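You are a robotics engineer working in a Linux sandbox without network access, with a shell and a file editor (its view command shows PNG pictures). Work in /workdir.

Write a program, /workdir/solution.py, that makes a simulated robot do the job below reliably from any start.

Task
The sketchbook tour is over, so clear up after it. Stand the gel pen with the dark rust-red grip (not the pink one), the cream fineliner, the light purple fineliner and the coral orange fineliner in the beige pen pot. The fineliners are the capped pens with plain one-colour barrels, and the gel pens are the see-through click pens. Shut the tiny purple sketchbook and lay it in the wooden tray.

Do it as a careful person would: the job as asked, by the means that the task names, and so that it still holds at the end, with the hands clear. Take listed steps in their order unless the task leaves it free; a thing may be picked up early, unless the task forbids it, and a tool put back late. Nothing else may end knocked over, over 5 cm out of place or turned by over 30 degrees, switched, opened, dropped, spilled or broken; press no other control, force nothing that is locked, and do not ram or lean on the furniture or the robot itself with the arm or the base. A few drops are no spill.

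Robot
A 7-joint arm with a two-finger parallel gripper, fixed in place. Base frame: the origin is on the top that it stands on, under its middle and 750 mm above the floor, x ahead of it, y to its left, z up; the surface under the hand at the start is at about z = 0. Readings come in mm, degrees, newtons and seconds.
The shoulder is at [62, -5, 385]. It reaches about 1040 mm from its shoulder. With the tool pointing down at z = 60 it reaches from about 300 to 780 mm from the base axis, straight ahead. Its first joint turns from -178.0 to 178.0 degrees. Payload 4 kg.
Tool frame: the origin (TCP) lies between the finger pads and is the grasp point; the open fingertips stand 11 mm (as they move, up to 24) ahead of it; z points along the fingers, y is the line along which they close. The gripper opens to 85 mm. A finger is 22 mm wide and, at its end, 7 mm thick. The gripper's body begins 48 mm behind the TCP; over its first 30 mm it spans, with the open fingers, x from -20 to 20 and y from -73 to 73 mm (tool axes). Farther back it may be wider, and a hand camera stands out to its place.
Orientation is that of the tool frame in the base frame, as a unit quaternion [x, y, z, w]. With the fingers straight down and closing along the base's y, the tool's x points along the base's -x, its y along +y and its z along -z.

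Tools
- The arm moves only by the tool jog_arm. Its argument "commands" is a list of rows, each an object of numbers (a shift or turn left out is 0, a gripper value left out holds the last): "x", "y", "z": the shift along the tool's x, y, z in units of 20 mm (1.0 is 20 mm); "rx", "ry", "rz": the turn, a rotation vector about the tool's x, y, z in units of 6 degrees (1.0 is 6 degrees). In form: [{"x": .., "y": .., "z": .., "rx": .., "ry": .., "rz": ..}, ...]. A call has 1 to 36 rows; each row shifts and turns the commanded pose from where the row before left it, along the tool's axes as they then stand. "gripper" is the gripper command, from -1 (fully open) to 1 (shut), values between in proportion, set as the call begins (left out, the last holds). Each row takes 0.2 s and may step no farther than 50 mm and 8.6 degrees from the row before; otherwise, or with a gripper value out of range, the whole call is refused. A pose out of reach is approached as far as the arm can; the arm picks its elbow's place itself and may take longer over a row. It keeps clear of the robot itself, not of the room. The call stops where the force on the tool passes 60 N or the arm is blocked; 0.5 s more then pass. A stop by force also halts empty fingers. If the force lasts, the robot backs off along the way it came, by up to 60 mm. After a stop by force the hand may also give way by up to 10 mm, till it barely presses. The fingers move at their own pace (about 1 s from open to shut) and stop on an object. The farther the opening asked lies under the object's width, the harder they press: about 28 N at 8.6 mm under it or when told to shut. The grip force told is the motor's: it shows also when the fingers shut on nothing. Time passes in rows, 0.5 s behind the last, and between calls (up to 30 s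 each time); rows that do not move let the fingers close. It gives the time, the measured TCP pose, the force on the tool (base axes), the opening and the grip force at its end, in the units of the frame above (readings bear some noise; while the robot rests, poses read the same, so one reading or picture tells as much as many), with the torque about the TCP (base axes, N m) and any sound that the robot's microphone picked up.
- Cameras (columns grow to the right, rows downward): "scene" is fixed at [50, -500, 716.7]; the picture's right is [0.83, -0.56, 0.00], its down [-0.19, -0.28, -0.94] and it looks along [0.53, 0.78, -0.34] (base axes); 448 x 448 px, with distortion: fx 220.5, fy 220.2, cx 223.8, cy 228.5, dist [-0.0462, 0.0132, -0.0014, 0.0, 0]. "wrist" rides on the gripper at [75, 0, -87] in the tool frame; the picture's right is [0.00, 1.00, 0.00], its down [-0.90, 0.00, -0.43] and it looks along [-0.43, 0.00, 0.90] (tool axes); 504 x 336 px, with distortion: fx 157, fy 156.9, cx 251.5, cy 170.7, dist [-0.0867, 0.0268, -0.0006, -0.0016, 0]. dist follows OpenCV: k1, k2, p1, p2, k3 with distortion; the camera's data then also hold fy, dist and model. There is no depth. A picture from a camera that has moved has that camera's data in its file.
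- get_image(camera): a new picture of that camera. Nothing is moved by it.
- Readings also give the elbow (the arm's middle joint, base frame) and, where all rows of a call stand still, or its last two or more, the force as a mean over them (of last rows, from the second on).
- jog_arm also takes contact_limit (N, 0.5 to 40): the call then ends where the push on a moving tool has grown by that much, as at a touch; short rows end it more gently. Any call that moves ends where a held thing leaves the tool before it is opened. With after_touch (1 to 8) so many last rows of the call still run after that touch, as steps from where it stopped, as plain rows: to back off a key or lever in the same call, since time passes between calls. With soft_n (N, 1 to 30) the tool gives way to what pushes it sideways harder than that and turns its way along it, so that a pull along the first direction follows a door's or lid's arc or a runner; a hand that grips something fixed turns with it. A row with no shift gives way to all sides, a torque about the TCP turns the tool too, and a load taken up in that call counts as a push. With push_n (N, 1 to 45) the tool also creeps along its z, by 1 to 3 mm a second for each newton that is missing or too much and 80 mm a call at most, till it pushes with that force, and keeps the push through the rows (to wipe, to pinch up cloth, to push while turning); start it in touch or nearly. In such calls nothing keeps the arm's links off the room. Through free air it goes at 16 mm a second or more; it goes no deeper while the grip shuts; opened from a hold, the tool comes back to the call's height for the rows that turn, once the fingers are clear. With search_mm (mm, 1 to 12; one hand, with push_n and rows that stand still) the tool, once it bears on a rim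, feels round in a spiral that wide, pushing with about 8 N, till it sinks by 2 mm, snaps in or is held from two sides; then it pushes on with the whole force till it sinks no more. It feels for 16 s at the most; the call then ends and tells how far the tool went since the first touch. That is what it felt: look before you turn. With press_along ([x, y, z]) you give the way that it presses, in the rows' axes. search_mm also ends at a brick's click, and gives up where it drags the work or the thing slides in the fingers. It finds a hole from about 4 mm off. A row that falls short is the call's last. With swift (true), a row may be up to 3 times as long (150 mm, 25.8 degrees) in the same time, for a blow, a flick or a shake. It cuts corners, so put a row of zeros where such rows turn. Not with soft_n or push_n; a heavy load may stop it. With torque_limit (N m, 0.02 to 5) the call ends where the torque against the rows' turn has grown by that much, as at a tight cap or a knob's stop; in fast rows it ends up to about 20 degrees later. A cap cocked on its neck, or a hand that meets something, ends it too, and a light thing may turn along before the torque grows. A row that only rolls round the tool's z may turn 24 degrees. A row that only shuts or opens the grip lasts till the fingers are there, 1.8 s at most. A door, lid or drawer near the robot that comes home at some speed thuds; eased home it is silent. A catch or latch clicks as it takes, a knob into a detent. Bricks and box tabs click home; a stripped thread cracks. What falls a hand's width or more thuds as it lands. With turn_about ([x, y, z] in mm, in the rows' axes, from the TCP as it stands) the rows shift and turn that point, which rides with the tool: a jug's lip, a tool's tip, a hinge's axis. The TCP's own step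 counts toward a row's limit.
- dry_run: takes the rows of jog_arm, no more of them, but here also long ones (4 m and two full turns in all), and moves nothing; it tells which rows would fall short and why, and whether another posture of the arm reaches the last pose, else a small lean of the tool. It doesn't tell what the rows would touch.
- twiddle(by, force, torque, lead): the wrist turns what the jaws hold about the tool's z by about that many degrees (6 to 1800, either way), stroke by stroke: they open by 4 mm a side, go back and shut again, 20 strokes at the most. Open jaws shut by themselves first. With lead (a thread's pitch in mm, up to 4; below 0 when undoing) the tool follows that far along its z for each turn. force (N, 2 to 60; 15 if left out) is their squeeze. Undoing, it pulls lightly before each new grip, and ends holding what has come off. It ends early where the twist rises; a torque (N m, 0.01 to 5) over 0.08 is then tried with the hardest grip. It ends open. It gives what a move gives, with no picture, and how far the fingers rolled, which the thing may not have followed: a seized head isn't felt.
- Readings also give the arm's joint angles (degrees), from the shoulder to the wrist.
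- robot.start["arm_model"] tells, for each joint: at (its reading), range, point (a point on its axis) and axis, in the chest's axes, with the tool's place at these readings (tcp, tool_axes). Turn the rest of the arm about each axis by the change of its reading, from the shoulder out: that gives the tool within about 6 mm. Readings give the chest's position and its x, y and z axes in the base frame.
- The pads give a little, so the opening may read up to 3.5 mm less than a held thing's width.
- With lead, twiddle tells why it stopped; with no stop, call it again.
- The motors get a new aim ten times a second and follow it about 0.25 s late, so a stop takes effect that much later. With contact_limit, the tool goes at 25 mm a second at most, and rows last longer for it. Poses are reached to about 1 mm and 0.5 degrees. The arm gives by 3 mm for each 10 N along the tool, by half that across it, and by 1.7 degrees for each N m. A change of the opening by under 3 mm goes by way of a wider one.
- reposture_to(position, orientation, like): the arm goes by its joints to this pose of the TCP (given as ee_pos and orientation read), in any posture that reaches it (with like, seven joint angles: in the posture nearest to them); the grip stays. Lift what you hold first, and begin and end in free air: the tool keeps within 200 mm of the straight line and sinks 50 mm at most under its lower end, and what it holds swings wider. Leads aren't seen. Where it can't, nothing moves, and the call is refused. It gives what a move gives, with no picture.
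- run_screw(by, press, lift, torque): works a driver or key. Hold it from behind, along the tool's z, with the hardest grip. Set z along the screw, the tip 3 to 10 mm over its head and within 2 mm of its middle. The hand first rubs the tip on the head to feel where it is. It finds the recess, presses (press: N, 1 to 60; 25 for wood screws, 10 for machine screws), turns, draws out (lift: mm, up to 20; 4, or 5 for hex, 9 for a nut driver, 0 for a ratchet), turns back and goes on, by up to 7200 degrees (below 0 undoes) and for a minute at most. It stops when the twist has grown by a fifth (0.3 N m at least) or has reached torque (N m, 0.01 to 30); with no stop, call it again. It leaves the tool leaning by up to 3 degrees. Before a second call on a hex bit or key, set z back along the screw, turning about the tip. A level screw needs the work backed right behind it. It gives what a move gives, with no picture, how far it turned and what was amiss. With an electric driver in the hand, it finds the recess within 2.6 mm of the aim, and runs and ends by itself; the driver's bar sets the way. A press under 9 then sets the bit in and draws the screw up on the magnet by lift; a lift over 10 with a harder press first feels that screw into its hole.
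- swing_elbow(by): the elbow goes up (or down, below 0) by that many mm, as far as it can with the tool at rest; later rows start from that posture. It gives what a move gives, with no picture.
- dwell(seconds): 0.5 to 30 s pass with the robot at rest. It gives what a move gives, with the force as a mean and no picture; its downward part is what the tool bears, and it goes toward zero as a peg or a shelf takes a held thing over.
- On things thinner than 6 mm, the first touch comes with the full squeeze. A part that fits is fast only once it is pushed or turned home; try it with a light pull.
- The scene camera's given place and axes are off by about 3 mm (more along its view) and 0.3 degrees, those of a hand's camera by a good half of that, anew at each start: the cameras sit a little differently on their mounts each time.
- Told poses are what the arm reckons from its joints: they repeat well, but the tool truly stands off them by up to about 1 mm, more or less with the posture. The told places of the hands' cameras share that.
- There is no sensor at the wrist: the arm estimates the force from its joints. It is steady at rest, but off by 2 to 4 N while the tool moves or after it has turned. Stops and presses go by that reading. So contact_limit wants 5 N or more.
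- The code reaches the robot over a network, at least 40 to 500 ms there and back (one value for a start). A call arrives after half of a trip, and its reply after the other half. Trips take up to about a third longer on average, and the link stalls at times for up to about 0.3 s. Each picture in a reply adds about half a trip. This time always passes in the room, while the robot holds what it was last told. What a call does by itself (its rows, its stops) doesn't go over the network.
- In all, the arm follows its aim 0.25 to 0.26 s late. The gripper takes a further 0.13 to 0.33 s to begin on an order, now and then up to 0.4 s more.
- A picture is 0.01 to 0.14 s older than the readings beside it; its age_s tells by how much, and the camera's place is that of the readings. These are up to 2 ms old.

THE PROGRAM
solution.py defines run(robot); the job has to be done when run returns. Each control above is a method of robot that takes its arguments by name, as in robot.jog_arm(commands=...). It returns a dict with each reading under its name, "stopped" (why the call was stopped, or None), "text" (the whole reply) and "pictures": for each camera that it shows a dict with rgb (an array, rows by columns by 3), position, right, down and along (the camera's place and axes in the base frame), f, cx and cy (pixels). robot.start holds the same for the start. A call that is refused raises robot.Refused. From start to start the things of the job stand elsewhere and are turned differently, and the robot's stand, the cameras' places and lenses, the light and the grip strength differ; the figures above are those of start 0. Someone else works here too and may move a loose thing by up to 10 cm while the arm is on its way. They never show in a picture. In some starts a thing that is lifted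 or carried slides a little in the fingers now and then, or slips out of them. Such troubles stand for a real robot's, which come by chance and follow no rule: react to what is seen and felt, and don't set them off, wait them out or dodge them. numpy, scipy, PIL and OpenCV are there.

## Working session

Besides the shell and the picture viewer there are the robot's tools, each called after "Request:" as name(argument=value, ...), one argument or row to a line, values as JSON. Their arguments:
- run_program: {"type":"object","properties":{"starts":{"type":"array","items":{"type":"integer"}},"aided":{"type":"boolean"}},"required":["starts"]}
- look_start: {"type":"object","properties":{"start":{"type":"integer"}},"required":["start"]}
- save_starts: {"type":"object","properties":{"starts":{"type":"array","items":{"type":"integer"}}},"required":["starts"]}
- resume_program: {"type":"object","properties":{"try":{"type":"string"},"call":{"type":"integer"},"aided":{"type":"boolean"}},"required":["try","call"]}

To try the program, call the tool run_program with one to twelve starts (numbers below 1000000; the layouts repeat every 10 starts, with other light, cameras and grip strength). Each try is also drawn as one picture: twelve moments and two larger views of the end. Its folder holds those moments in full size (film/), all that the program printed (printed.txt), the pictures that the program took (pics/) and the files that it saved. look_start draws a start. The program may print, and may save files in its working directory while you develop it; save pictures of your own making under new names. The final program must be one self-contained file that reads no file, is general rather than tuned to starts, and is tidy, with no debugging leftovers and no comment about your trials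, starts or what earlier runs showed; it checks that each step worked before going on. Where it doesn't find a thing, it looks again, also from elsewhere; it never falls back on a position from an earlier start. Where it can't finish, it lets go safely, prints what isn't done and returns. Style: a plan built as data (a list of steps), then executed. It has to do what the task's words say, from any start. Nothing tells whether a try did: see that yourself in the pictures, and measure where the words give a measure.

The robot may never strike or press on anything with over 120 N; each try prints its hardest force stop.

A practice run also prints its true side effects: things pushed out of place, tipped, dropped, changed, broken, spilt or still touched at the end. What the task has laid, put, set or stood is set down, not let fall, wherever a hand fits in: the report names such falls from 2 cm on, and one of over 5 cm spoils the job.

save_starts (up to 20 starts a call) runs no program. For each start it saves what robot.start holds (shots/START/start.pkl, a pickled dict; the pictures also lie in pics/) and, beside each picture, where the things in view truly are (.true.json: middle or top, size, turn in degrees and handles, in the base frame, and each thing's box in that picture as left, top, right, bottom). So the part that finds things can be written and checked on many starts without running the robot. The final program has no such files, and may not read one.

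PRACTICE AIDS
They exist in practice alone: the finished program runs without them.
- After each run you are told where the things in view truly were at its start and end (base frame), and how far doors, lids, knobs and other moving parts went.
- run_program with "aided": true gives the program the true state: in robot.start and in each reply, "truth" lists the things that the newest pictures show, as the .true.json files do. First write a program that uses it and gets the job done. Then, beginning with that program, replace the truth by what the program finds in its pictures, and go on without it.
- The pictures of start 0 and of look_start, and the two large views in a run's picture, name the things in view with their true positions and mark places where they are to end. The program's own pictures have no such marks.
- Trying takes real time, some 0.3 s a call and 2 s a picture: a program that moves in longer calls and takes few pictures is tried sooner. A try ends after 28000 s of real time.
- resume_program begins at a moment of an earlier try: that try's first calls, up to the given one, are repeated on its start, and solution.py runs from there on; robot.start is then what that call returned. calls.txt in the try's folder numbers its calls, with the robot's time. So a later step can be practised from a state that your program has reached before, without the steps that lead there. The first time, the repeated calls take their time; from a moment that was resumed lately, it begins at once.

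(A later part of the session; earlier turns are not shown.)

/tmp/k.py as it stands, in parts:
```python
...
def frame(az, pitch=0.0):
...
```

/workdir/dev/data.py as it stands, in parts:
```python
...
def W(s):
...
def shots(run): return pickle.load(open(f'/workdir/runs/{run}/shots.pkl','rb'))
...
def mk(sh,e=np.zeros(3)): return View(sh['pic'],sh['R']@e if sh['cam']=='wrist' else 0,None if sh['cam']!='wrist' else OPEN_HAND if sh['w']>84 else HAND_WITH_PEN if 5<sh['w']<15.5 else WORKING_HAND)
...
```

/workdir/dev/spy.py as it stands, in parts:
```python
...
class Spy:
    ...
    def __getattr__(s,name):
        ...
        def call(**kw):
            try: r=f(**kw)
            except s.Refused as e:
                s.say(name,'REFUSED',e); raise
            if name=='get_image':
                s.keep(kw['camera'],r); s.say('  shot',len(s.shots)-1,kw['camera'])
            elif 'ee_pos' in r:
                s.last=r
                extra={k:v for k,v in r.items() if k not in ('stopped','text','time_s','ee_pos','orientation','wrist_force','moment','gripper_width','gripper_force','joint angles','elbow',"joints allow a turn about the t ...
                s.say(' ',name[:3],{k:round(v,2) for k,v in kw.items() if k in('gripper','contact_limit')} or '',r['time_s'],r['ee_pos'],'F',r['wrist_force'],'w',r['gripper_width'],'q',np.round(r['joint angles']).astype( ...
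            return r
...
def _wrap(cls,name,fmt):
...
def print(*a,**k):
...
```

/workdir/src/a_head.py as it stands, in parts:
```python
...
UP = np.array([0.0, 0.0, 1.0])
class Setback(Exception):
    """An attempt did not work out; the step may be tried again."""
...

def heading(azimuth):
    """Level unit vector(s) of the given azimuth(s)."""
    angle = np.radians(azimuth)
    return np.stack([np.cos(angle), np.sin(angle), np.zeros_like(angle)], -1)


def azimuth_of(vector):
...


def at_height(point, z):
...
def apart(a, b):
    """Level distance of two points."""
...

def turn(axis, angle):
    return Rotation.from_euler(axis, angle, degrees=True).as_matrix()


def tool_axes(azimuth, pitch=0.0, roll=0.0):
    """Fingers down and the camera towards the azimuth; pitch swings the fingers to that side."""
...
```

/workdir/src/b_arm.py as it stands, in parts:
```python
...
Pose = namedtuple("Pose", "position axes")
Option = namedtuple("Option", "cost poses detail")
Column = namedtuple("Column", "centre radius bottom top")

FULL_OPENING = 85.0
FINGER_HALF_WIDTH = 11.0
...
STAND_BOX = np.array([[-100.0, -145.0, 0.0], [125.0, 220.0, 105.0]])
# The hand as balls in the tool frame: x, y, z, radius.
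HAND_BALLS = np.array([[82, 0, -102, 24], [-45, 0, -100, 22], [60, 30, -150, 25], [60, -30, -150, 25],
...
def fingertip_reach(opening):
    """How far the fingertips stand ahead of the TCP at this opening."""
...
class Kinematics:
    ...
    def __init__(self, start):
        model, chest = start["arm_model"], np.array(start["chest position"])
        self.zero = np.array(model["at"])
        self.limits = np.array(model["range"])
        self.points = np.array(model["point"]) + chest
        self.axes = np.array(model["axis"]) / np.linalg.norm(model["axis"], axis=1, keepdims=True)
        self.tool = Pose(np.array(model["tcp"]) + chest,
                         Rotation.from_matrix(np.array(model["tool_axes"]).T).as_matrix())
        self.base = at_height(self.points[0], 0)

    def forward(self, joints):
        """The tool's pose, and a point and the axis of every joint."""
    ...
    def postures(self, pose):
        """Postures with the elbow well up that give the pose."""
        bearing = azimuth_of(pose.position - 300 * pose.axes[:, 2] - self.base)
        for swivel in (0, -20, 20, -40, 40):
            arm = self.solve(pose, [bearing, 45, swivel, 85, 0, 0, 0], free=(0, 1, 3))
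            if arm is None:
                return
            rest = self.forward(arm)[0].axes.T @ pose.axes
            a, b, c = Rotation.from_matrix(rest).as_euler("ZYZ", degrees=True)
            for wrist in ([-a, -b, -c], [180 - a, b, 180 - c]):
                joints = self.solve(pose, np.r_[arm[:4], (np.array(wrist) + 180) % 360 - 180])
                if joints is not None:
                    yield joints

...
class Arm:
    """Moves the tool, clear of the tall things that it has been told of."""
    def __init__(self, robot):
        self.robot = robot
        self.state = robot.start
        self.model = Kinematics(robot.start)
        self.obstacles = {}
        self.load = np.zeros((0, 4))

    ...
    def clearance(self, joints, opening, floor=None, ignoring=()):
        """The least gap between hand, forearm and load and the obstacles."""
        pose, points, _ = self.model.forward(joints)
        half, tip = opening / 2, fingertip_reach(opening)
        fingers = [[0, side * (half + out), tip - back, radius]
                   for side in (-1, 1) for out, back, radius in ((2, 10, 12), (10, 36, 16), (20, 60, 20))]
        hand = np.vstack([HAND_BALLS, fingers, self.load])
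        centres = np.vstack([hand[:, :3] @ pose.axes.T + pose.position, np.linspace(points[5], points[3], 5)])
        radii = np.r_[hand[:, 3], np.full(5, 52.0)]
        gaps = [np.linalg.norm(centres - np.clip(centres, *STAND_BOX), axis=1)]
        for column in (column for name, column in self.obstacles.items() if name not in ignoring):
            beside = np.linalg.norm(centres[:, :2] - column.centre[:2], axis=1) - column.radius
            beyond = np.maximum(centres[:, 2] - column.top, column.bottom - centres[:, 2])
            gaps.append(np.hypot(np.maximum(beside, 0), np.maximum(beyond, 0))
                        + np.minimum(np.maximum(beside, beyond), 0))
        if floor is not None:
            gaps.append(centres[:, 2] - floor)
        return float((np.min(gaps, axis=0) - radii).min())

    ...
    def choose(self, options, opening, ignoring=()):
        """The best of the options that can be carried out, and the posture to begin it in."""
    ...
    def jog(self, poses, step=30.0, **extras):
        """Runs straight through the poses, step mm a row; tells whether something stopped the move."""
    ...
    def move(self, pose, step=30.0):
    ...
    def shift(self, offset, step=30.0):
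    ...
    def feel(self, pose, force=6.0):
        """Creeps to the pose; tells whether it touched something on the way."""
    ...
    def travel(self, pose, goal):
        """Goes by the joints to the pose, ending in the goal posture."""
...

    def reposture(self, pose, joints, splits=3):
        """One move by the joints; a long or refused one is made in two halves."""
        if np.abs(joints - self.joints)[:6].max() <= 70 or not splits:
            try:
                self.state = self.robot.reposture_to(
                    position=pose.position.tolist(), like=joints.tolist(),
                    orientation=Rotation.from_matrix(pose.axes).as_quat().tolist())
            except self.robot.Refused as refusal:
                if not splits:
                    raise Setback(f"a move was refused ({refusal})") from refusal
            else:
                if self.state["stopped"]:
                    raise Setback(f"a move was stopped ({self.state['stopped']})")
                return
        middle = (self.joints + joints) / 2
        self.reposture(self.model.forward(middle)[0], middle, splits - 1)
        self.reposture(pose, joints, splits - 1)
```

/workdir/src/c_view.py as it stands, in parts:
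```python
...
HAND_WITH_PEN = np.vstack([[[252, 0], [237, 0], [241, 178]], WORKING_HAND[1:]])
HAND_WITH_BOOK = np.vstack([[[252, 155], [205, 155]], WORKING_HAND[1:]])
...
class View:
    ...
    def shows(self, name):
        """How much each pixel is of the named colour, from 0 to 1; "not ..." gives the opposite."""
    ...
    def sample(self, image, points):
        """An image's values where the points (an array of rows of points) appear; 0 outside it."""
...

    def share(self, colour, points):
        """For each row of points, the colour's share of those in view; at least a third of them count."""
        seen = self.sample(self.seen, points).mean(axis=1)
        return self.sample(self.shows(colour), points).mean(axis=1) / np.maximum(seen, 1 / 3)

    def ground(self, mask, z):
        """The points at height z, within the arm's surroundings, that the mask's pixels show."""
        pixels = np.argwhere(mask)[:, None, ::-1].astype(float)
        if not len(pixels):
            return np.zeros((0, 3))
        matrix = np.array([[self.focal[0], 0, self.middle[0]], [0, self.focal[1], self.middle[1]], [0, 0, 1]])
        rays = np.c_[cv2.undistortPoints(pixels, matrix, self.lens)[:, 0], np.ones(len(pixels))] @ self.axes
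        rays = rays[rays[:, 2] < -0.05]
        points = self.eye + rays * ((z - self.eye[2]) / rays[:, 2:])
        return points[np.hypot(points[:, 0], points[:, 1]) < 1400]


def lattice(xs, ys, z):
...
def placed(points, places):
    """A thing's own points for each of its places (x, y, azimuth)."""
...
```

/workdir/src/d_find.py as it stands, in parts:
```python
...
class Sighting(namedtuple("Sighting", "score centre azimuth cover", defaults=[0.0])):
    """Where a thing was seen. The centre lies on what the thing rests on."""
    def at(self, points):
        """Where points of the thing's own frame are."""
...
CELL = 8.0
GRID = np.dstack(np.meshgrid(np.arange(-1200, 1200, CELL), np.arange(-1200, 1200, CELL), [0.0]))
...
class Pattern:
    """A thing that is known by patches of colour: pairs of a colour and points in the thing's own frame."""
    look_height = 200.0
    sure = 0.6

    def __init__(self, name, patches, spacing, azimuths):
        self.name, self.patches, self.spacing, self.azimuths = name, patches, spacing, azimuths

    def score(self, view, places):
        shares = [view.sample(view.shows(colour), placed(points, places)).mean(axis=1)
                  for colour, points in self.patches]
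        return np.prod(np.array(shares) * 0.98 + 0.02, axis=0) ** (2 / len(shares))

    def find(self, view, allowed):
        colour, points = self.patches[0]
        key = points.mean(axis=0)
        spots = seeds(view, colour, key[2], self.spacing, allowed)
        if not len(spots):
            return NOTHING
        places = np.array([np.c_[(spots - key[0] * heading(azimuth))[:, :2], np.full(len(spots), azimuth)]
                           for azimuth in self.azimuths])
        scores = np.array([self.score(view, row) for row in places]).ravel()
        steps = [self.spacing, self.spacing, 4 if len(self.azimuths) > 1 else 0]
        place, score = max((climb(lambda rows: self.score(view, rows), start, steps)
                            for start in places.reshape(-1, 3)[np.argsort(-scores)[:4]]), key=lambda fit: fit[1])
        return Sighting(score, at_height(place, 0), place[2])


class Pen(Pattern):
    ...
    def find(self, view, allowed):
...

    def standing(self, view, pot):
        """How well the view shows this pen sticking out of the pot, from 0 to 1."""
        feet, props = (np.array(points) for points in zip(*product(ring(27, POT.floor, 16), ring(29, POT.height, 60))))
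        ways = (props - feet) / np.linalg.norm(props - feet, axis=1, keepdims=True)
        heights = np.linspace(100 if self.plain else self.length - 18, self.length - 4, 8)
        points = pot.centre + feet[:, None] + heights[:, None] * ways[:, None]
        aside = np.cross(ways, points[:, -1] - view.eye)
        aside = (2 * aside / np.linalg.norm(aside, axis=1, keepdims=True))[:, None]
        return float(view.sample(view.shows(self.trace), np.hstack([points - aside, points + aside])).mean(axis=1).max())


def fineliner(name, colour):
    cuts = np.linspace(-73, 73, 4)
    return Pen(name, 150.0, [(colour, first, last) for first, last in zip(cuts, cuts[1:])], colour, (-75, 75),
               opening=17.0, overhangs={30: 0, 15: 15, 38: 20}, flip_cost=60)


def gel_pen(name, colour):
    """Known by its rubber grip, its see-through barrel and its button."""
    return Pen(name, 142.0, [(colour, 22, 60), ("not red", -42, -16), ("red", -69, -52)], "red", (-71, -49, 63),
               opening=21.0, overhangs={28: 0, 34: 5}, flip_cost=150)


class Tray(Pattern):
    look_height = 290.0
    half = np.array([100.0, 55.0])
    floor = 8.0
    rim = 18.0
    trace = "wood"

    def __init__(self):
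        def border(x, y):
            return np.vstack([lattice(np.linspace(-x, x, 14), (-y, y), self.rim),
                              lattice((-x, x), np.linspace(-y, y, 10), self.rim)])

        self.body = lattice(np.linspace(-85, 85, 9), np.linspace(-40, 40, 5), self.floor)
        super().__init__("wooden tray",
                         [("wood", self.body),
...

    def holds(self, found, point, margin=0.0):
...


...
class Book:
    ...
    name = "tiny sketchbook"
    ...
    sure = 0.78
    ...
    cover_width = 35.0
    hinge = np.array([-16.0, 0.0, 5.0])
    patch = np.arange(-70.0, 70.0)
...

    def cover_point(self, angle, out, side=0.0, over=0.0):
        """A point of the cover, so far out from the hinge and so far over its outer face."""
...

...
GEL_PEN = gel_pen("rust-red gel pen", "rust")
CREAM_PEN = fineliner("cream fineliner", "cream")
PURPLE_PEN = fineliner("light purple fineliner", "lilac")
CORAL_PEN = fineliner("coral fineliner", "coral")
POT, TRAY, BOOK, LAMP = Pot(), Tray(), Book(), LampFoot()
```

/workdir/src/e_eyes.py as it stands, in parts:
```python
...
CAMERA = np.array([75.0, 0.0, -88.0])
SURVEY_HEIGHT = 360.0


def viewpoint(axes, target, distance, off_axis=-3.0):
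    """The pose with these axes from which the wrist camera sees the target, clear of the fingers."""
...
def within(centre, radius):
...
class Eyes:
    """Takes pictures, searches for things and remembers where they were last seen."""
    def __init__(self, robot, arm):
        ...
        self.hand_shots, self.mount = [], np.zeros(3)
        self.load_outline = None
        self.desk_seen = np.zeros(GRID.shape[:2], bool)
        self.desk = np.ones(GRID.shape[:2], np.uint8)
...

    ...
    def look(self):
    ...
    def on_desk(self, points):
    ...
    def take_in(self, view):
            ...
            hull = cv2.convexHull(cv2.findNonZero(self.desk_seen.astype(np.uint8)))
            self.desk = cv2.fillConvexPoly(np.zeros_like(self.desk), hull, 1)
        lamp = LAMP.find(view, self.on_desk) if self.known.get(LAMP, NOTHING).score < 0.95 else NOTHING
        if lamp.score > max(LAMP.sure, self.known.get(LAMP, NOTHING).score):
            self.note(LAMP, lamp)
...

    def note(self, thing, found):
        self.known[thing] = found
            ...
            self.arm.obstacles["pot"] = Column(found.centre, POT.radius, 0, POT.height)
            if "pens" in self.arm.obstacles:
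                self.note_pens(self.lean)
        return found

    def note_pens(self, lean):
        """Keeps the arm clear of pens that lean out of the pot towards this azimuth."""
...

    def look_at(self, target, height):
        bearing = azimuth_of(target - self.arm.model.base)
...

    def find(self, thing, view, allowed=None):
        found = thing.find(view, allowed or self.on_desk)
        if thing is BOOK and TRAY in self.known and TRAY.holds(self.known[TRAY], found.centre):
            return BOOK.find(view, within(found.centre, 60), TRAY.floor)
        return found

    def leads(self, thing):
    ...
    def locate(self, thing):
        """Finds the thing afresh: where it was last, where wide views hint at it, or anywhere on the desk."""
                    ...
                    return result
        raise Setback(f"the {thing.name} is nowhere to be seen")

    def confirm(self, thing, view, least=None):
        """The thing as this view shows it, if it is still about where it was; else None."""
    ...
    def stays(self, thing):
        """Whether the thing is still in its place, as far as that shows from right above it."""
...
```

View /workdir/v/a.png

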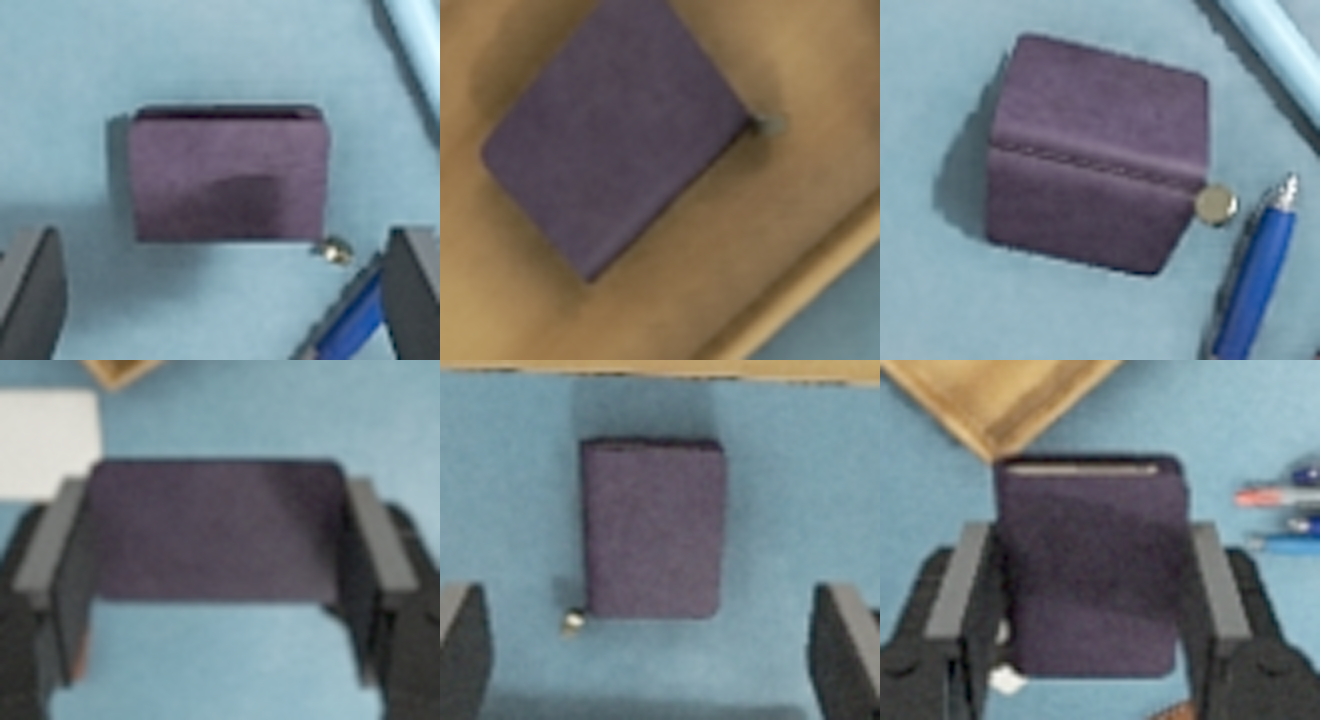

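```bash
cd /workdir; cp -r src src_v1; python - <<'E'
import re
def sub(f,a,b):
    s=open(f).read(); assert s.count(a)==1,(f,a,s.count(a)); open(f,'w').write(s.replace(a,b))
sub('src/a_head.py','''def heading(''','''class Missing(Setback):
    """A thing was not found anywhere on the desk."""


def heading(''')
sub('src/a_head.py','''def turn(axis''','''def wrapped(angle, period=360):
    """The equivalent angle that is nearest to zero."""
    return (angle + period / 2) % period - period / 2


def turn(axis''')
f='src/b_arm.py'
sub(f,'''Column = namedtuple("Column", "centre radius bottom top")
''','''Column = namedtuple("Column", "centre radius bottom top")
Wall = namedtuple("Wall", "point inward")
''')
sub(f,'''# The hand as balls''','''POLE_BEARING = 94.0  # The pole on the robot's own stand is in the upper arm's way from here on.
# The hand as balls''')
sub(f,'''        self.limits = np.array(model["range"])
''','''        self.limits = np.array(model["range"], float)
        self.limits[0, 1] = POLE_BEARING
''')
sub(f,'(np.array(wrist) + 180) % 360 - 180','wrapped(np.array(wrist))')
sub(f,'''        self.obstacles = {}
''','''        self.obstacles, self.wall = {}, None
''')
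sub(f,'''        if floor is not None:
''','''        if self.wall:
            gaps.append((centres - self.wall.point) @ self.wall.inward)
        if floor is not None:
''')
s=open(f).read(); i=s.index('    def reposture(')
s=s[:i]+'''    def reposture(self, pose, joints, splits=4):
        """One move by the joints. A long or refused one is made in two halves, a short refused one straight."""
        span = np.abs(joints - self.joints)
        if span[:6].max() <= 70:
            with suppress(self.robot.Refused):
                self.state = self.robot.reposture_to(
                    position=pose.position.tolist(), like=joints.tolist(),
                    orientation=Rotation.from_matrix(pose.axes).as_quat().tolist())
                if self.state["stopped"]:
                    raise Setback(f"a move was stopped ({self.state['stopped']})")
                return
        if span.max() < 20 or not splits:
            self.move(pose)
            return
        middle = (self.joints + joints) / 2
        self.reposture(self.model.forward(middle)[0], middle, splits - 1)
        self.reposture(pose, joints, splits - 1)


'''
open(f,'w').write(s)

f='src/c_view.py'
sub(f,'''    def ground(self''','''    def stripe(self, points, aside):
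        """How much a line of points stands out from what lies to both sides of it."""
        left, middle, right = self.sample(self.tone, np.array([points - aside, points, points + aside]))
        return float(np.linalg.norm((middle - np.median([left, middle, right], axis=0)) * [1, 1, 0.5], axis=1).mean())

    def ground(self''')

f='src/d_find.py'
sub(f,'''        shares = [view.sample(view.shows(colour), placed(points, places)).mean(axis=1)
                  for colour, points in self.patches]
''','''        shares = [view.share(colour, placed(points, places), self.least_in_view) for colour, points in self.patches]
''')
sub(f,'''    sure = 0.6

''','''    sure = 0.6
    least_in_view = 1.0

''')
sub(f,'''    half = np.array([100.0, 55.0])
    floor = 8.0
''','''    least_in_view = 0.6
    half = np.array([100.0, 55.0])
    floor = 5.0
''')
f='src/c_view.py'
sub(f,'''    def share(self, colour, points):
        """For each row of points, the colour's share of those in view; at least a third of them count."""''','''    def share(self, colour, points, least_in_view=1 / 3):
        """For each row of points, the colour's share of those in view; it falls where too few of them are."""''')
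sub(f,'np.maximum(seen, 1 / 3)','np.maximum(seen, least_in_view)')

f='src/e_eyes.py'
sub(f,'''SURVEY_HEIGHT = 360.0
''','''SURVEY_HEIGHT = 360.0
WALL_STRIP = 105.0  # Along the desk's far edge there may be a wall, and tall things in front of it.
''')
sub(f,'''        self.load_outline = None
''','''        self.load_outline, self.lean = None, None
''')
sub(f,'''            self.desk = cv2.fillConvexPoly(np.zeros_like(self.desk), hull, 1)
''','''            self.desk = cv2.fillConvexPoly(np.zeros_like(self.desk), hull, 1)
            self.note_wall(*cv2.minAreaRect(hull))
''')
sub(f,'''    def note(self, thing, found):''','''    def note_wall(self, middle, size, angle):
        """Keeps the arm off the far long side of the desk, which is given as a rectangle of cells."""
        middle = GRID[0, 0] + CELL * at_height(middle, 0)
        inward = heading(angle + (90 if size[0] > size[1] else 0))
        inward *= np.copysign(1, inward @ (self.arm.model.base - middle))
        self.arm.wall = Wall(middle + (WALL_STRIP - CELL * min(size) / 2) * inward, inward)

    def note(self, thing, found):''')
sub(f,'''            if "pens" in self.arm.obstacles:
''','''            if self.lean is not None:
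''')
sub(f,'''        if thing is BOOK and TRAY in self.known and TRAY.holds(self.known[TRAY], found.centre):
            return BOOK.find(view, within(found.centre, 60), TRAY.floor)
        return found
''','''        if thing is not BOOK:
            return found
        if TRAY in self.known and TRAY.holds(self.known[TRAY], found.centre):
            found = BOOK.find(view, within(found.centre, 60), TRAY.floor)
        if BOOK in self.known and BOOK.is_shut(found):  # Shut, it looks the same either way round.
            before = self.known[BOOK].azimuth
            found = found._replace(azimuth=before + wrapped(found.azimuth - before, 180))
        return found
''')
sub(f,'raise Setback(f"the {thing.name} is nowhere','raise Missing(f"the {thing.name} is nowhere')
sub(f,'''    def look_at(self''','''    def expect(self, thing, point):
        """Makes the next search for the thing begin under this point."""
        self.known[thing] = self.known[thing]._replace(centre=at_height(point, 0))

    def look_at(self''')
s=open(f).read().rstrip()+'''

    def in_pot(self, pen):
        pot, view = self.locate(POT)
        return pen.stands_in(pot, view)


'''
open(f,'w').write(s)
f='src/d_find.py'
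sub(f,'''    def cover_point(self''','''    @staticmethod
    def is_shut(found):
        return found.cover < 15

    def cover_point(self''')
sub(f,'''    def standing(self, view, pot):
        """How well the view shows this pen sticking out of the pot, from 0 to 1."""''','''    def stands_in(self, pot, view):
        return self.standing(pot, view) > 0.55

    def standing(self, pot, view):
        """How well the view shows this pen sticking out of the pot, from 0 to 1."""''')
sub(f,'overhangs={30: 0, 15: 15, 38: 20}','overhangs={30: 0, 22: 8, 15: 15, 38: 10, 46: 30}')
sub(f,'overhangs={28: 0, 34: 5}','overhangs={28: 0, 34: 5, 40: 30}')
E
cat > src/f_job.py <<'E'
# ---------------------------------------------------------------- ways to handle the things

PEN_LEAN = 21.0


def raised(pose, height):
    return Pose(pose.position + height * UP, pose.axes)


def fingertips_at(point, axes, opening):
    """The pose that has the fingertips round the point, with their lowest edge at its height."""
    ahead = axes @ [0, 0, fingertip_reach(opening)]
    return Pose(point - ahead + FINGER_HALF_WIDTH * abs(axes[2, 0]) * UP, axes)


def crowding(view, clutter, point, azimuth, opening):
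    """What it costs that other things lie where the fingers come down on both sides of the point."""
    def share(half_width, inner, outer):
        offsets = opening / 2 + np.linspace(inner, outer, 6)
        cells = lattice(np.linspace(-half_width, half_width, 10), np.r_[offsets, -offsets], 5)
        return view.sample(clutter, Sighting(1, point, azimuth).at(cells)[None]).mean()

    return 900 * share(12, 1, 8) + 60 * share(16, 1, 13)


def pen_grasps(pen, found, view):
    """Ways to take the pen by one end, with the camera towards the other: look, hover, grip."""
    clutter, options = view.clutter(), []
    for end, (overhang, overhang_cost) in product((1, -1), pen.overhangs.items()):
        azimuth = found.azimuth + (0 if end == 1 else 180)
        opening = pen.opening if end == 1 else 22.0
        point = found.at([end * (overhang - pen.length / 2), 0, 0])
        cost = crowding(view, clutter, point, azimuth, opening) + overhang_cost + (0 if end == 1 else pen.flip_cost)
        for pitch in (0, 15, -15, 30):
            grip = fingertips_at(point, tool_axes(azimuth, pitch), opening)
            poses = [viewpoint(grip.axes, found.centre, 195), raised(grip, 24), grip]
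            options.append(Option(cost + 4 * abs(pitch), poses, (opening, pen.length - overhang)))
    return options


def cover_strokes(found):
    """Ways to swing the cover shut with the closed fingers: look, hover, get behind it, follow its arc, press."""
    edge = BOOK.cover_point(found.cover, BOOK.cover_width)
    path = [BOOK.cover_point(angle, 27) for angle in (90, 70, 50, 30, 18) if angle < found.cover + 25]
    if found.cover > 75:
        path.insert(0, np.array([min(edge[0], path[0][0]) - 10, 0, np.clip(edge[2] - 8, 1.5, 28)]))
    path = [at_height(path[0], 62)] + path + [np.array([5, 0, BOOK.thickness])]
    options = []
    for yaw, pitch in product((90, -90, 0, 180), (0, 20, -20, 35, -35)):
        axes = tool_axes(found.azimuth + yaw, pitch)
        corners = lattice((-FINGER_HALF_WIDTH, FINGER_HALF_WIDTH), (-7, 7), fingertip_reach(0)) @ axes.T
        lead = corners @ (heading(found.azimuth) - UP)
        contact = corners[lead > lead.max() - 0.5].mean(axis=0)
        poses = [viewpoint(axes, found.centre, 200)] + [Pose(point - contact, axes) for point in found.at(path)]
        options.append(Option(3 * abs(pitch) * (1 if yaw % 180 else 2) + (0 if yaw % 180 else 10), poses, None))
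    return options


def book_grasps(found, view, pitch_costs):
    """Ways to take the shut book, best by spine and fore-edge, which holds both halves: look, hover, grip."""
    clutter, options = view.clutter(), []
    for yaw in (90, -90, 0, 180):
        width = 2 * BOOK.half[0 if yaw % 180 else 1]
        cost = crowding(view, clutter, found.centre, found.azimuth + yaw, width + 10) + (0 if yaw % 180 else 250)
        for pitch, pitch_cost in pitch_costs.items():
            grip = fingertips_at(found.centre, tool_axes(found.azimuth + yaw, pitch), width + 10)
            poses = [viewpoint(grip.axes, found.centre, 190), raised(grip, 45), grip]
            options.append(Option(cost + pitch_cost, poses, (width, pitch)))
    return options


def tray_drops(found, pitch, width):
    """Ways to lay the book in the tray: look, hover, set down."""
    options = []
    for along, yaw in product((0, -22, 22, -42, 42), range(0, 360, 30)):
        down = fingertips_at(found.at([along, 0, TRAY.floor]), tool_axes(found.azimuth + yaw, pitch), width)
        poses = [viewpoint(down.axes, found.centre, 250, 2), raised(down, 45), down]
        options.append(Option(abs(along) + (20 if yaw % 90 else 0), poses, None))
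    return options


# ---------------------------------------------------------------- the job

Held = namedtuple("Held", "thing pose opening")
SAFE_HEIGHT = 170.0
ATTEMPTS = 6


class Job:
    def __init__(self, robot):
        self.arm = Arm(robot)
        self.eyes = Eyes(robot, self.arm)
        self.held = None
        self.failed_grips = []

    def survey(self, thing):
        self.eyes.locate(thing)

    def approach(self, thing, options_for, opening):
        """Finds the thing and hovers over it; gives the chosen option, fitted to the latest sighting."""
        arm, eyes = self.arm, self.eyes
        for attempt in range(4):
            found, view = (eyes.known[thing], None) if self.held and not attempt else eyes.locate(thing)
            options = [option._replace(cost=option.cost + 150 * self.failures_at(option.poses[-1]))
                       for option in options_for(found, view)]
            option, joints = arm.choose(options, opening)
            arm.travel(option.poses[0], joints)
            again = eyes.confirm(thing, eyes.look())
            if not again or abs(twist := wrapped(again.azimuth - found.azimuth, 180)) > 10:
                continue
            spin = turn("z", twist)
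            poses = [Pose(again.centre + spin @ (pose.position - found.centre), spin @ pose.axes)
                     for pose in option.poses]
            if not self.held:
                arm.grip(opening)
            arm.move(poses[1])
            if eyes.stays(thing):
                return option._replace(poses=poses[2:])
            arm.move(poses[0])
            if not self.held:
                arm.grip(FULL_OPENING)
        raise Setback(f"the {thing.name} does not stay where it was seen")

    def failures_at(self, grip):
        return sum(apart(grip.position, failed.position) < 10 and abs(grip.axes[:, 1] @ failed.axes[:, 1]) > 0.9
                   for failed in self.failed_grips)

    def pick(self, thing, grip, opening, widths):
        """Feels for the surface, shuts the fingers just above it and lifts the thing."""
        arm = self.arm
        if abs(arm.opening - opening) > 1.5:
            arm.grip(opening)
        arm.move(raised(grip, 20))
        arm.feel(raised(grip, -3))
        arm.shift((1.5 + fingertip_reach(np.mean(widths)) - fingertip_reach(opening)) * UP)
        arm.grip(0)
        if not widths[0] < (width := arm.opening) < widths[1]:
            self.failed_grips.append(grip)
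            arm.grip(opening)
            raise Setback(f"the fingers shut to {width:.0f} mm, which is not the {thing.name}")
        self.held = Held(thing, arm.pose, opening)
        self.eyes.load_outline = HAND_WITH_BOOK if thing is BOOK else HAND_WITH_PEN
        arm.shift(15 * UP, step=8)
        arm.shift(60 * UP, step=20)

    def release(self, opening):
        self.arm.grip(opening)
        self.held, self.eyes.load_outline, self.arm.load = None, None, np.zeros((0, 4))

    def take_pen(self, pen):
        """Picks the pen up; gives its free tip and its direction in the tool frame."""
        option = self.approach(pen, lambda found, view: pen_grasps(pen, found, view), pen.opening)
        (grip,), (opening, reach) = option.poses, option.detail
        self.pick(pen, grip, opening, (5.5, 16.5))
        way = grip.axes.T @ heading(azimuth_of(grip.axes[:, 0]))
        tip = np.array([0, 0, 20.0]) + reach * way
        self.arm.load = np.c_[tip - np.array([[0], [30], [60]]) * way, np.full(3, 8.0)]
        return tip, way

    def pen_shows(self, view, tip, way, backs):
        """Whether the held pen can be seen at these distances from its tip."""
        pose = self.arm.pose
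        points = (tip - np.array(backs)[:, None] * way) @ pose.axes.T + pose.position
        return view.stripe(points, 9 * pose.axes[:, 1]) > 0.03

    def insertions(self, tip, way, lane):
        """Ways to put the held pen in the pot, leaning away from the hand: stand off, above, inside, down."""
        eyes, pot, options = self.eyes, self.eyes.known[POT], []
        pitch = PEN_LEAN - 90 + np.degrees(np.arctan2(way[2], way[0]))
        for azimuth in range(0, 360, 15):
            if eyes.lean is None:
                cost = sum(max(0, 220 - apart(pot.centre + 55 * heading(azimuth), found.centre))
                           for thing, found in eyes.known.items() if thing in (BOOK, TRAY))
            else:
                cost = 4 * abs(wrapped(azimuth - eyes.lean))
            cost += 0 if eyes.on_desk(pot.centre - 140 * heading(azimuth)) else 60
            axes = tool_axes(azimuth + 180, pitch)
            points = pot._replace(azimuth=azimuth).at([[-95, 0, 122], [-12, lane, 112], [-15, lane, 55],
                                                       [-16, lane, POT.floor + 3]])
            options.append(Option(cost, [Pose(point - axes @ tip, axes) for point in points], azimuth))
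        return options

    def insert_pen(self, tip, way, lane):
        """Lowers the held pen to the pot's floor; gives the option that it took."""
        arm, eyes = self.arm, self.eyes
        for _ in range(4):
            option, joints = arm.choose(self.insertions(tip, way, lane), arm.opening, ignoring=("pot", "pens"))
            arm.travel(option.poses[0], joints)
            view, before = eyes.look(), eyes.known[POT]
            if not self.pen_shows(view, tip, way, max(12, tip[0] - 117) + np.arange(5)):
                raise Setback("the pen has swung round in the fingers")
            if pot := eyes.confirm(POT, view, 0.45):
                above, inside, down = (Pose(pose.position + (pot.centre - before.centre) / 2, pose.axes)
                                       for pose in option.poses[1:])
                arm.move(above, step=20)
                if not arm.jog([inside], 5, contact_limit=7):
                    arm.feel(down)
                    if not self.pen_shows(eyes.look(), tip, way, range(25, 50, 3)):
                        return option
                if arm.opening < 4:
                    raise Setback("the pen slipped out of the fingers")
                arm.move(above, step=15)
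                arm.move(option.poses[0])
            eyes.locate(POT)
        raise Setback("the pen does not go into the pot")

    def stand_pen(self, pen, lane):
        arm, eyes = self.arm, self.eyes
        if POT not in eyes.known:
            eyes.locate(POT)
        try:
            tip, way = self.take_pen(pen)
        except Missing:
            if eyes.in_pot(pen):
                return
            raise
        option = self.insert_pen(tip, way, lane)
        self.release(arm.opening + 12)
        eyes.note_pens(option.detail)
        arm.shift(15 * UP - 40 * arm.pose.axes[:, 2], step=15)
        arm.move(option.poses[0])
        arm.grip(FULL_OPENING)
        if not (pen.stands_in(eyes.known[POT], eyes.look()) or eyes.in_pot(pen)):
            raise Setback(f"the {pen.name} does not show in the pot")

    def shut_book(self):
        arm = self.arm
        behind, *arc, home = self.approach(BOOK, lambda found, view: cover_strokes(found), 0).poses
        if arm.feel(behind):
            self.failed_grips.append(home)
            raise Setback("the fingers met something on their way behind the cover")
        arm.jog(arc, 2.5, contact_limit=8)
        arm.feel(raised(home, -5))
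        gap = arm.pose.position[2] - home.position[2]
        arm.shift(70 * UP, step=15)
        arm.grip(FULL_OPENING)
        if not BOOK.is_shut(self.eyes.locate(BOOK)[0]) or gap > 3:
            raise Setback("the cover is still open")

    def take_book(self):
        """Picks the shut book up in a way that also suits the tray; gives its width and the hand's pitch."""
        arm, eyes = self.arm, self.eyes
        tray, pitch_costs = eyes.known.get(TRAY) or eyes.locate(TRAY)[0], {}
        for pitch in (0, 15, -15, 28, -28, 40):
            with suppress(OutOfReach):
                pitch_costs[pitch] = 4 * abs(pitch) + arm.choose(tray_drops(tray, pitch, 38), 50)[0].cost
        option = self.approach(BOOK, lambda found, view: book_grasps(found, view, pitch_costs), 48)
        if not BOOK.is_shut(eyes.known[BOOK]):
            self.recover()
            self.shut_book()
            raise Setback("the sketchbook had to be shut again")
        (grip,), (width, pitch) = option.poses, option.detail
        self.pick(BOOK, grip, width + 10, (width - 6, width + 5))
        arm.load = np.array([[0, 0, 10, 28.0]])
        return width, pitch

    def lay_book(self):
        arm, eyes = self.arm, self.eyes
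        width, pitch = self.take_book()
        to_charm = self.held.pose.axes.T @ heading(eyes.known[BOOK].azimuth + BOOK.charm_azimuth)
        (down,) = self.approach(TRAY, lambda found, view: tray_drops(found, pitch, width), width + 10).poses
        slant = UP + 0.7 * down.axes @ to_charm  # Coming in aslant trails the dangling charm out from under the book.
        arm.move(Pose(down.position + 20 * slant, down.axes), step=10)
        arm.feel(Pose(down.position - 2 * slant, down.axes))
        if arm.pose.position[2] > down.position[2] + 12:
            raise Setback("the sketchbook met something above the tray's floor")
        self.release(width + 10)
        arm.shift(70 * UP, step=15)
        arm.grip(FULL_OPENING)
        eyes.expect(BOOK, down.position)
        book, tray = eyes.locate(BOOK)[0], eyes.locate(TRAY)[0]
        if not (BOOK.is_shut(book) and TRAY.holds(tray, book.centre, BOOK.half[0])):
            raise Setback("the sketchbook does not lie shut in the tray")

    def recover(self):
        """Lifts the hand clear and frees it; a thing that it still holds goes back where it was taken from."""
        arm = self.arm
        if self.held:
            arm.grip(0)
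            if arm.opening < 4:
                self.eyes.expect(self.held.thing, arm.pose.position)
                self.release(20)
        lowest = arm.pose.position[2] + np.min(arm.load[:, :3] @ arm.pose.axes[2], initial=0)
        arm.jog([raised(arm.pose, max(0.0, SAFE_HEIGHT - lowest))])
        if self.held:
            _, pose, opening = self.held
            option, joints = arm.choose([Option(0, [raised(pose, 130), pose], None)], opening)
            arm.travel(option.poses[0], joints)
            arm.feel(pose)
            self.release(opening)
            arm.shift(130 * UP)
        arm.grip(FULL_OPENING)


# ---------------------------------------------------------------- the plan

Step = namedtuple("Step", "aim action arguments")
# Each pen has a lane of its own in the pot: so many mm beside the middle.
PLAN = [
    Step("find the pen pot", Job.survey, (POT,)),
    Step("find the tray", Job.survey, (TRAY,)),
    Step("find the sketchbook", Job.survey, (BOOK,)),
    Step("stand the rust-red gel pen in the pot", Job.stand_pen, (GEL_PEN, -6.5)),
    Step("stand the cream fineliner in the pot", Job.stand_pen, (CREAM_PEN, 6.0)),
    Step("stand the light purple fineliner in the pot", Job.stand_pen, (PURPLE_PEN, -17.0)),
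    Step("stand the coral fineliner in the pot", Job.stand_pen, (CORAL_PEN, 17.0)),
    Step("shut the sketchbook", Job.shut_book, ()),
    Step("lay the sketchbook in the tray", Job.lay_book, ()),
    Step("take the hand clear", Job.recover, ()),
]


def carry_out(job, step):
    """Tries a step until it works; tells whether it did."""
    for _ in range(ATTEMPTS):
        try:
            if job.held:
                job.recover()
            step.action(job, *step.arguments)
            return True
        except Setback as setback:
            print(f"Setback in '{step.aim}': {setback}")
            with suppress(Setback):
                job.recover()
    return False


def run(robot):
    job = Job(robot)
    undone = [step.aim for step in PLAN if not carry_out(job, step)]
    print("Not done: " + "; ".join(undone) if undone else "All done.")
E
cat > dev/t1.py <<'E'
exec(open('/workdir/dev/data.py').read())
import re,os
class R: pass
print('wall')
for s in range(20):
    r=R(); r.start=pickle.load(open(f'shots/{s}/start.pkl','rb')); a=Arm(r); e=Eyes(r,a); f,az=W(s)
    print(s,round(wrapped(azimuth_of(a.wall.inward)-az+90),1),round((a.wall.point-f(600,665))@a.wall.inward),LAMP in e.known,end=' | ')
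print()
for run in sorted(glob.glob('runs/00[67]*')):
    S=shots(os.path.basename(run)); L=open(run+'/log.txt').read()
    out=[]
    for step in L.split('STEP stand')[1:]:
        step=step.split('STEP')[0]
        reach=float(re.findall(r'choose cost \d+ \(\S+, (\S+)\)',step)[-1])
        idx=[int(i) for i in re.findall(r'shot (\d+) wrist',step) if 5<S[int(i)]['w']<16][-3:]
        def st(i,backs):
            sh=S[i]; P=np.array([[reach-b,0,20] for b in backs])@sh['R'].T+sh['p']; return mk(sh).stripe(P,9*sh['R'][:,1])
        out.append(f"{st(idx[0],max(12,reach-117)+np.arange(5)):.3f}/{st(idx[2],range(25,50,3)):.3f}")
    print(run,*out)
E
python dev/t1.py
```

```text
wall
0 0.0 98 True | 1 0.0 102 True | 2 0.4 92 True | 3 0.0 102 True | 4 0.0 97 True | 5 0.0 90 True | 6 0.4 98 True | 7 0.0 102 True | 8 0.0 97 True | 9 0.0 91 True | 10 0.0 98 True | 11 0.0 102 True | 12 0.0 97 True | 13 0.0 102 True | 14 0.0 97 True | 15 0.0 98 True | 16 0.0 102 True | 17 0.0 85 True | 18 0.0 91 True | 19 0.5 104 True | 
runs/006_start12 0.326/0.006 0.414/0.004 0.917/0.006 0.414/0.007
runs/006_start13 0.965/0.002 0.406/0.002 0.715/0.005 0.732/0.013
runs/006_start16 0.979/0.002 0.377/0.002 0.717/0.005 0.792/0.005
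runs/006_start20 1.049/0.002 0.138/0.002 0.643/0.002 0.859/0.001
runs/007_start14 0.109/0.002 0.213/0.001 0.517/0.002 0.107/0.006
runs/007_start17 0.771/0.001 0.260/0.001 0.685/0.002 0.604/0.013
runs/007_start18 0.921/0.001 0.291/0.000 0.669/0.002 0.724/0.007
runs/007_start19 1.047/0.004 0.253/0.003 0.737/0.011 0.807/0.001
runs/007_start21 0.901/0.002 0.189/0.003 0.753/0.004 0.878/0.005
runs/007_start25 0.760/0.004 0.096/0.005 0.672/0.007 0.679/0.002
runs/007_start27 0.943/0.001 0.341/0.001 0.536/0.002 0.690/0.010
runs/007_start28 0.909/0.001 0.251/0.003 0.778/0.002 0.414/0.033
```

```bash
cd /workdir; cat > dev/sub.py <<'E'
def sub(f,a,b):
    s=open(f).read(); assert s.count(a)==1,(f,a,s.count(a)); open(f,'w').write(s.replace(a,b))
E
python - <<'E'
exec(open('dev/sub.py').read())
f='src/f_job.py'
sub(f,'''    def pen_shows(self, view, tip, way, backs):
        """Whether the held pen can be seen at these distances from its tip."""''','''    def pen_contrast(self, view, tip, way, backs):
        """How plainly the held pen shows at these distances from its tip."""''')
sub(f,'9 * pose.axes[:, 1]) > 0.03','9 * pose.axes[:, 1])')
sub(f,'if not self.pen_shows(view, tip, way, max(12, tip[0] - 117) + np.arange(5)):','if self.pen_contrast(view, tip, way, max(12, tip[0] - 117) + np.arange(5)) < 0.04:')
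sub(f,'if not self.pen_shows(eyes.look(), tip, way, range(25, 50, 3)):','if self.pen_contrast(eyes.look(), tip, way, range(25, 50, 3)) < 0.09:  # The pot hides it.')
sub('src/d_find.py','''    hinge = np.array''','''    charm_azimuth = -126.0
    hinge = np.array''')
sub('dev/spy.py','''_wrap(Arm,'choose\'''','''_wrap(Job,'pen_contrast',lambda a,r:f'{r:.3f}')
_wrap(Pen,'standing',lambda a,r:f'{a[0].name} {r:.2f}')
_wrap(Arm,'choose\'''')
sub('dev/spy.py',"extra or '')","{k[:30]:str(v)[:30] for k,v in extra.items() if k!='mean force' and not k.startswith('stopped in')} or '')")
E
cat src/*.py dev/spy.py > solution.py; python -c "import ast;ast.parse(open('solution.py').read())"
```

```text
(no output)
```

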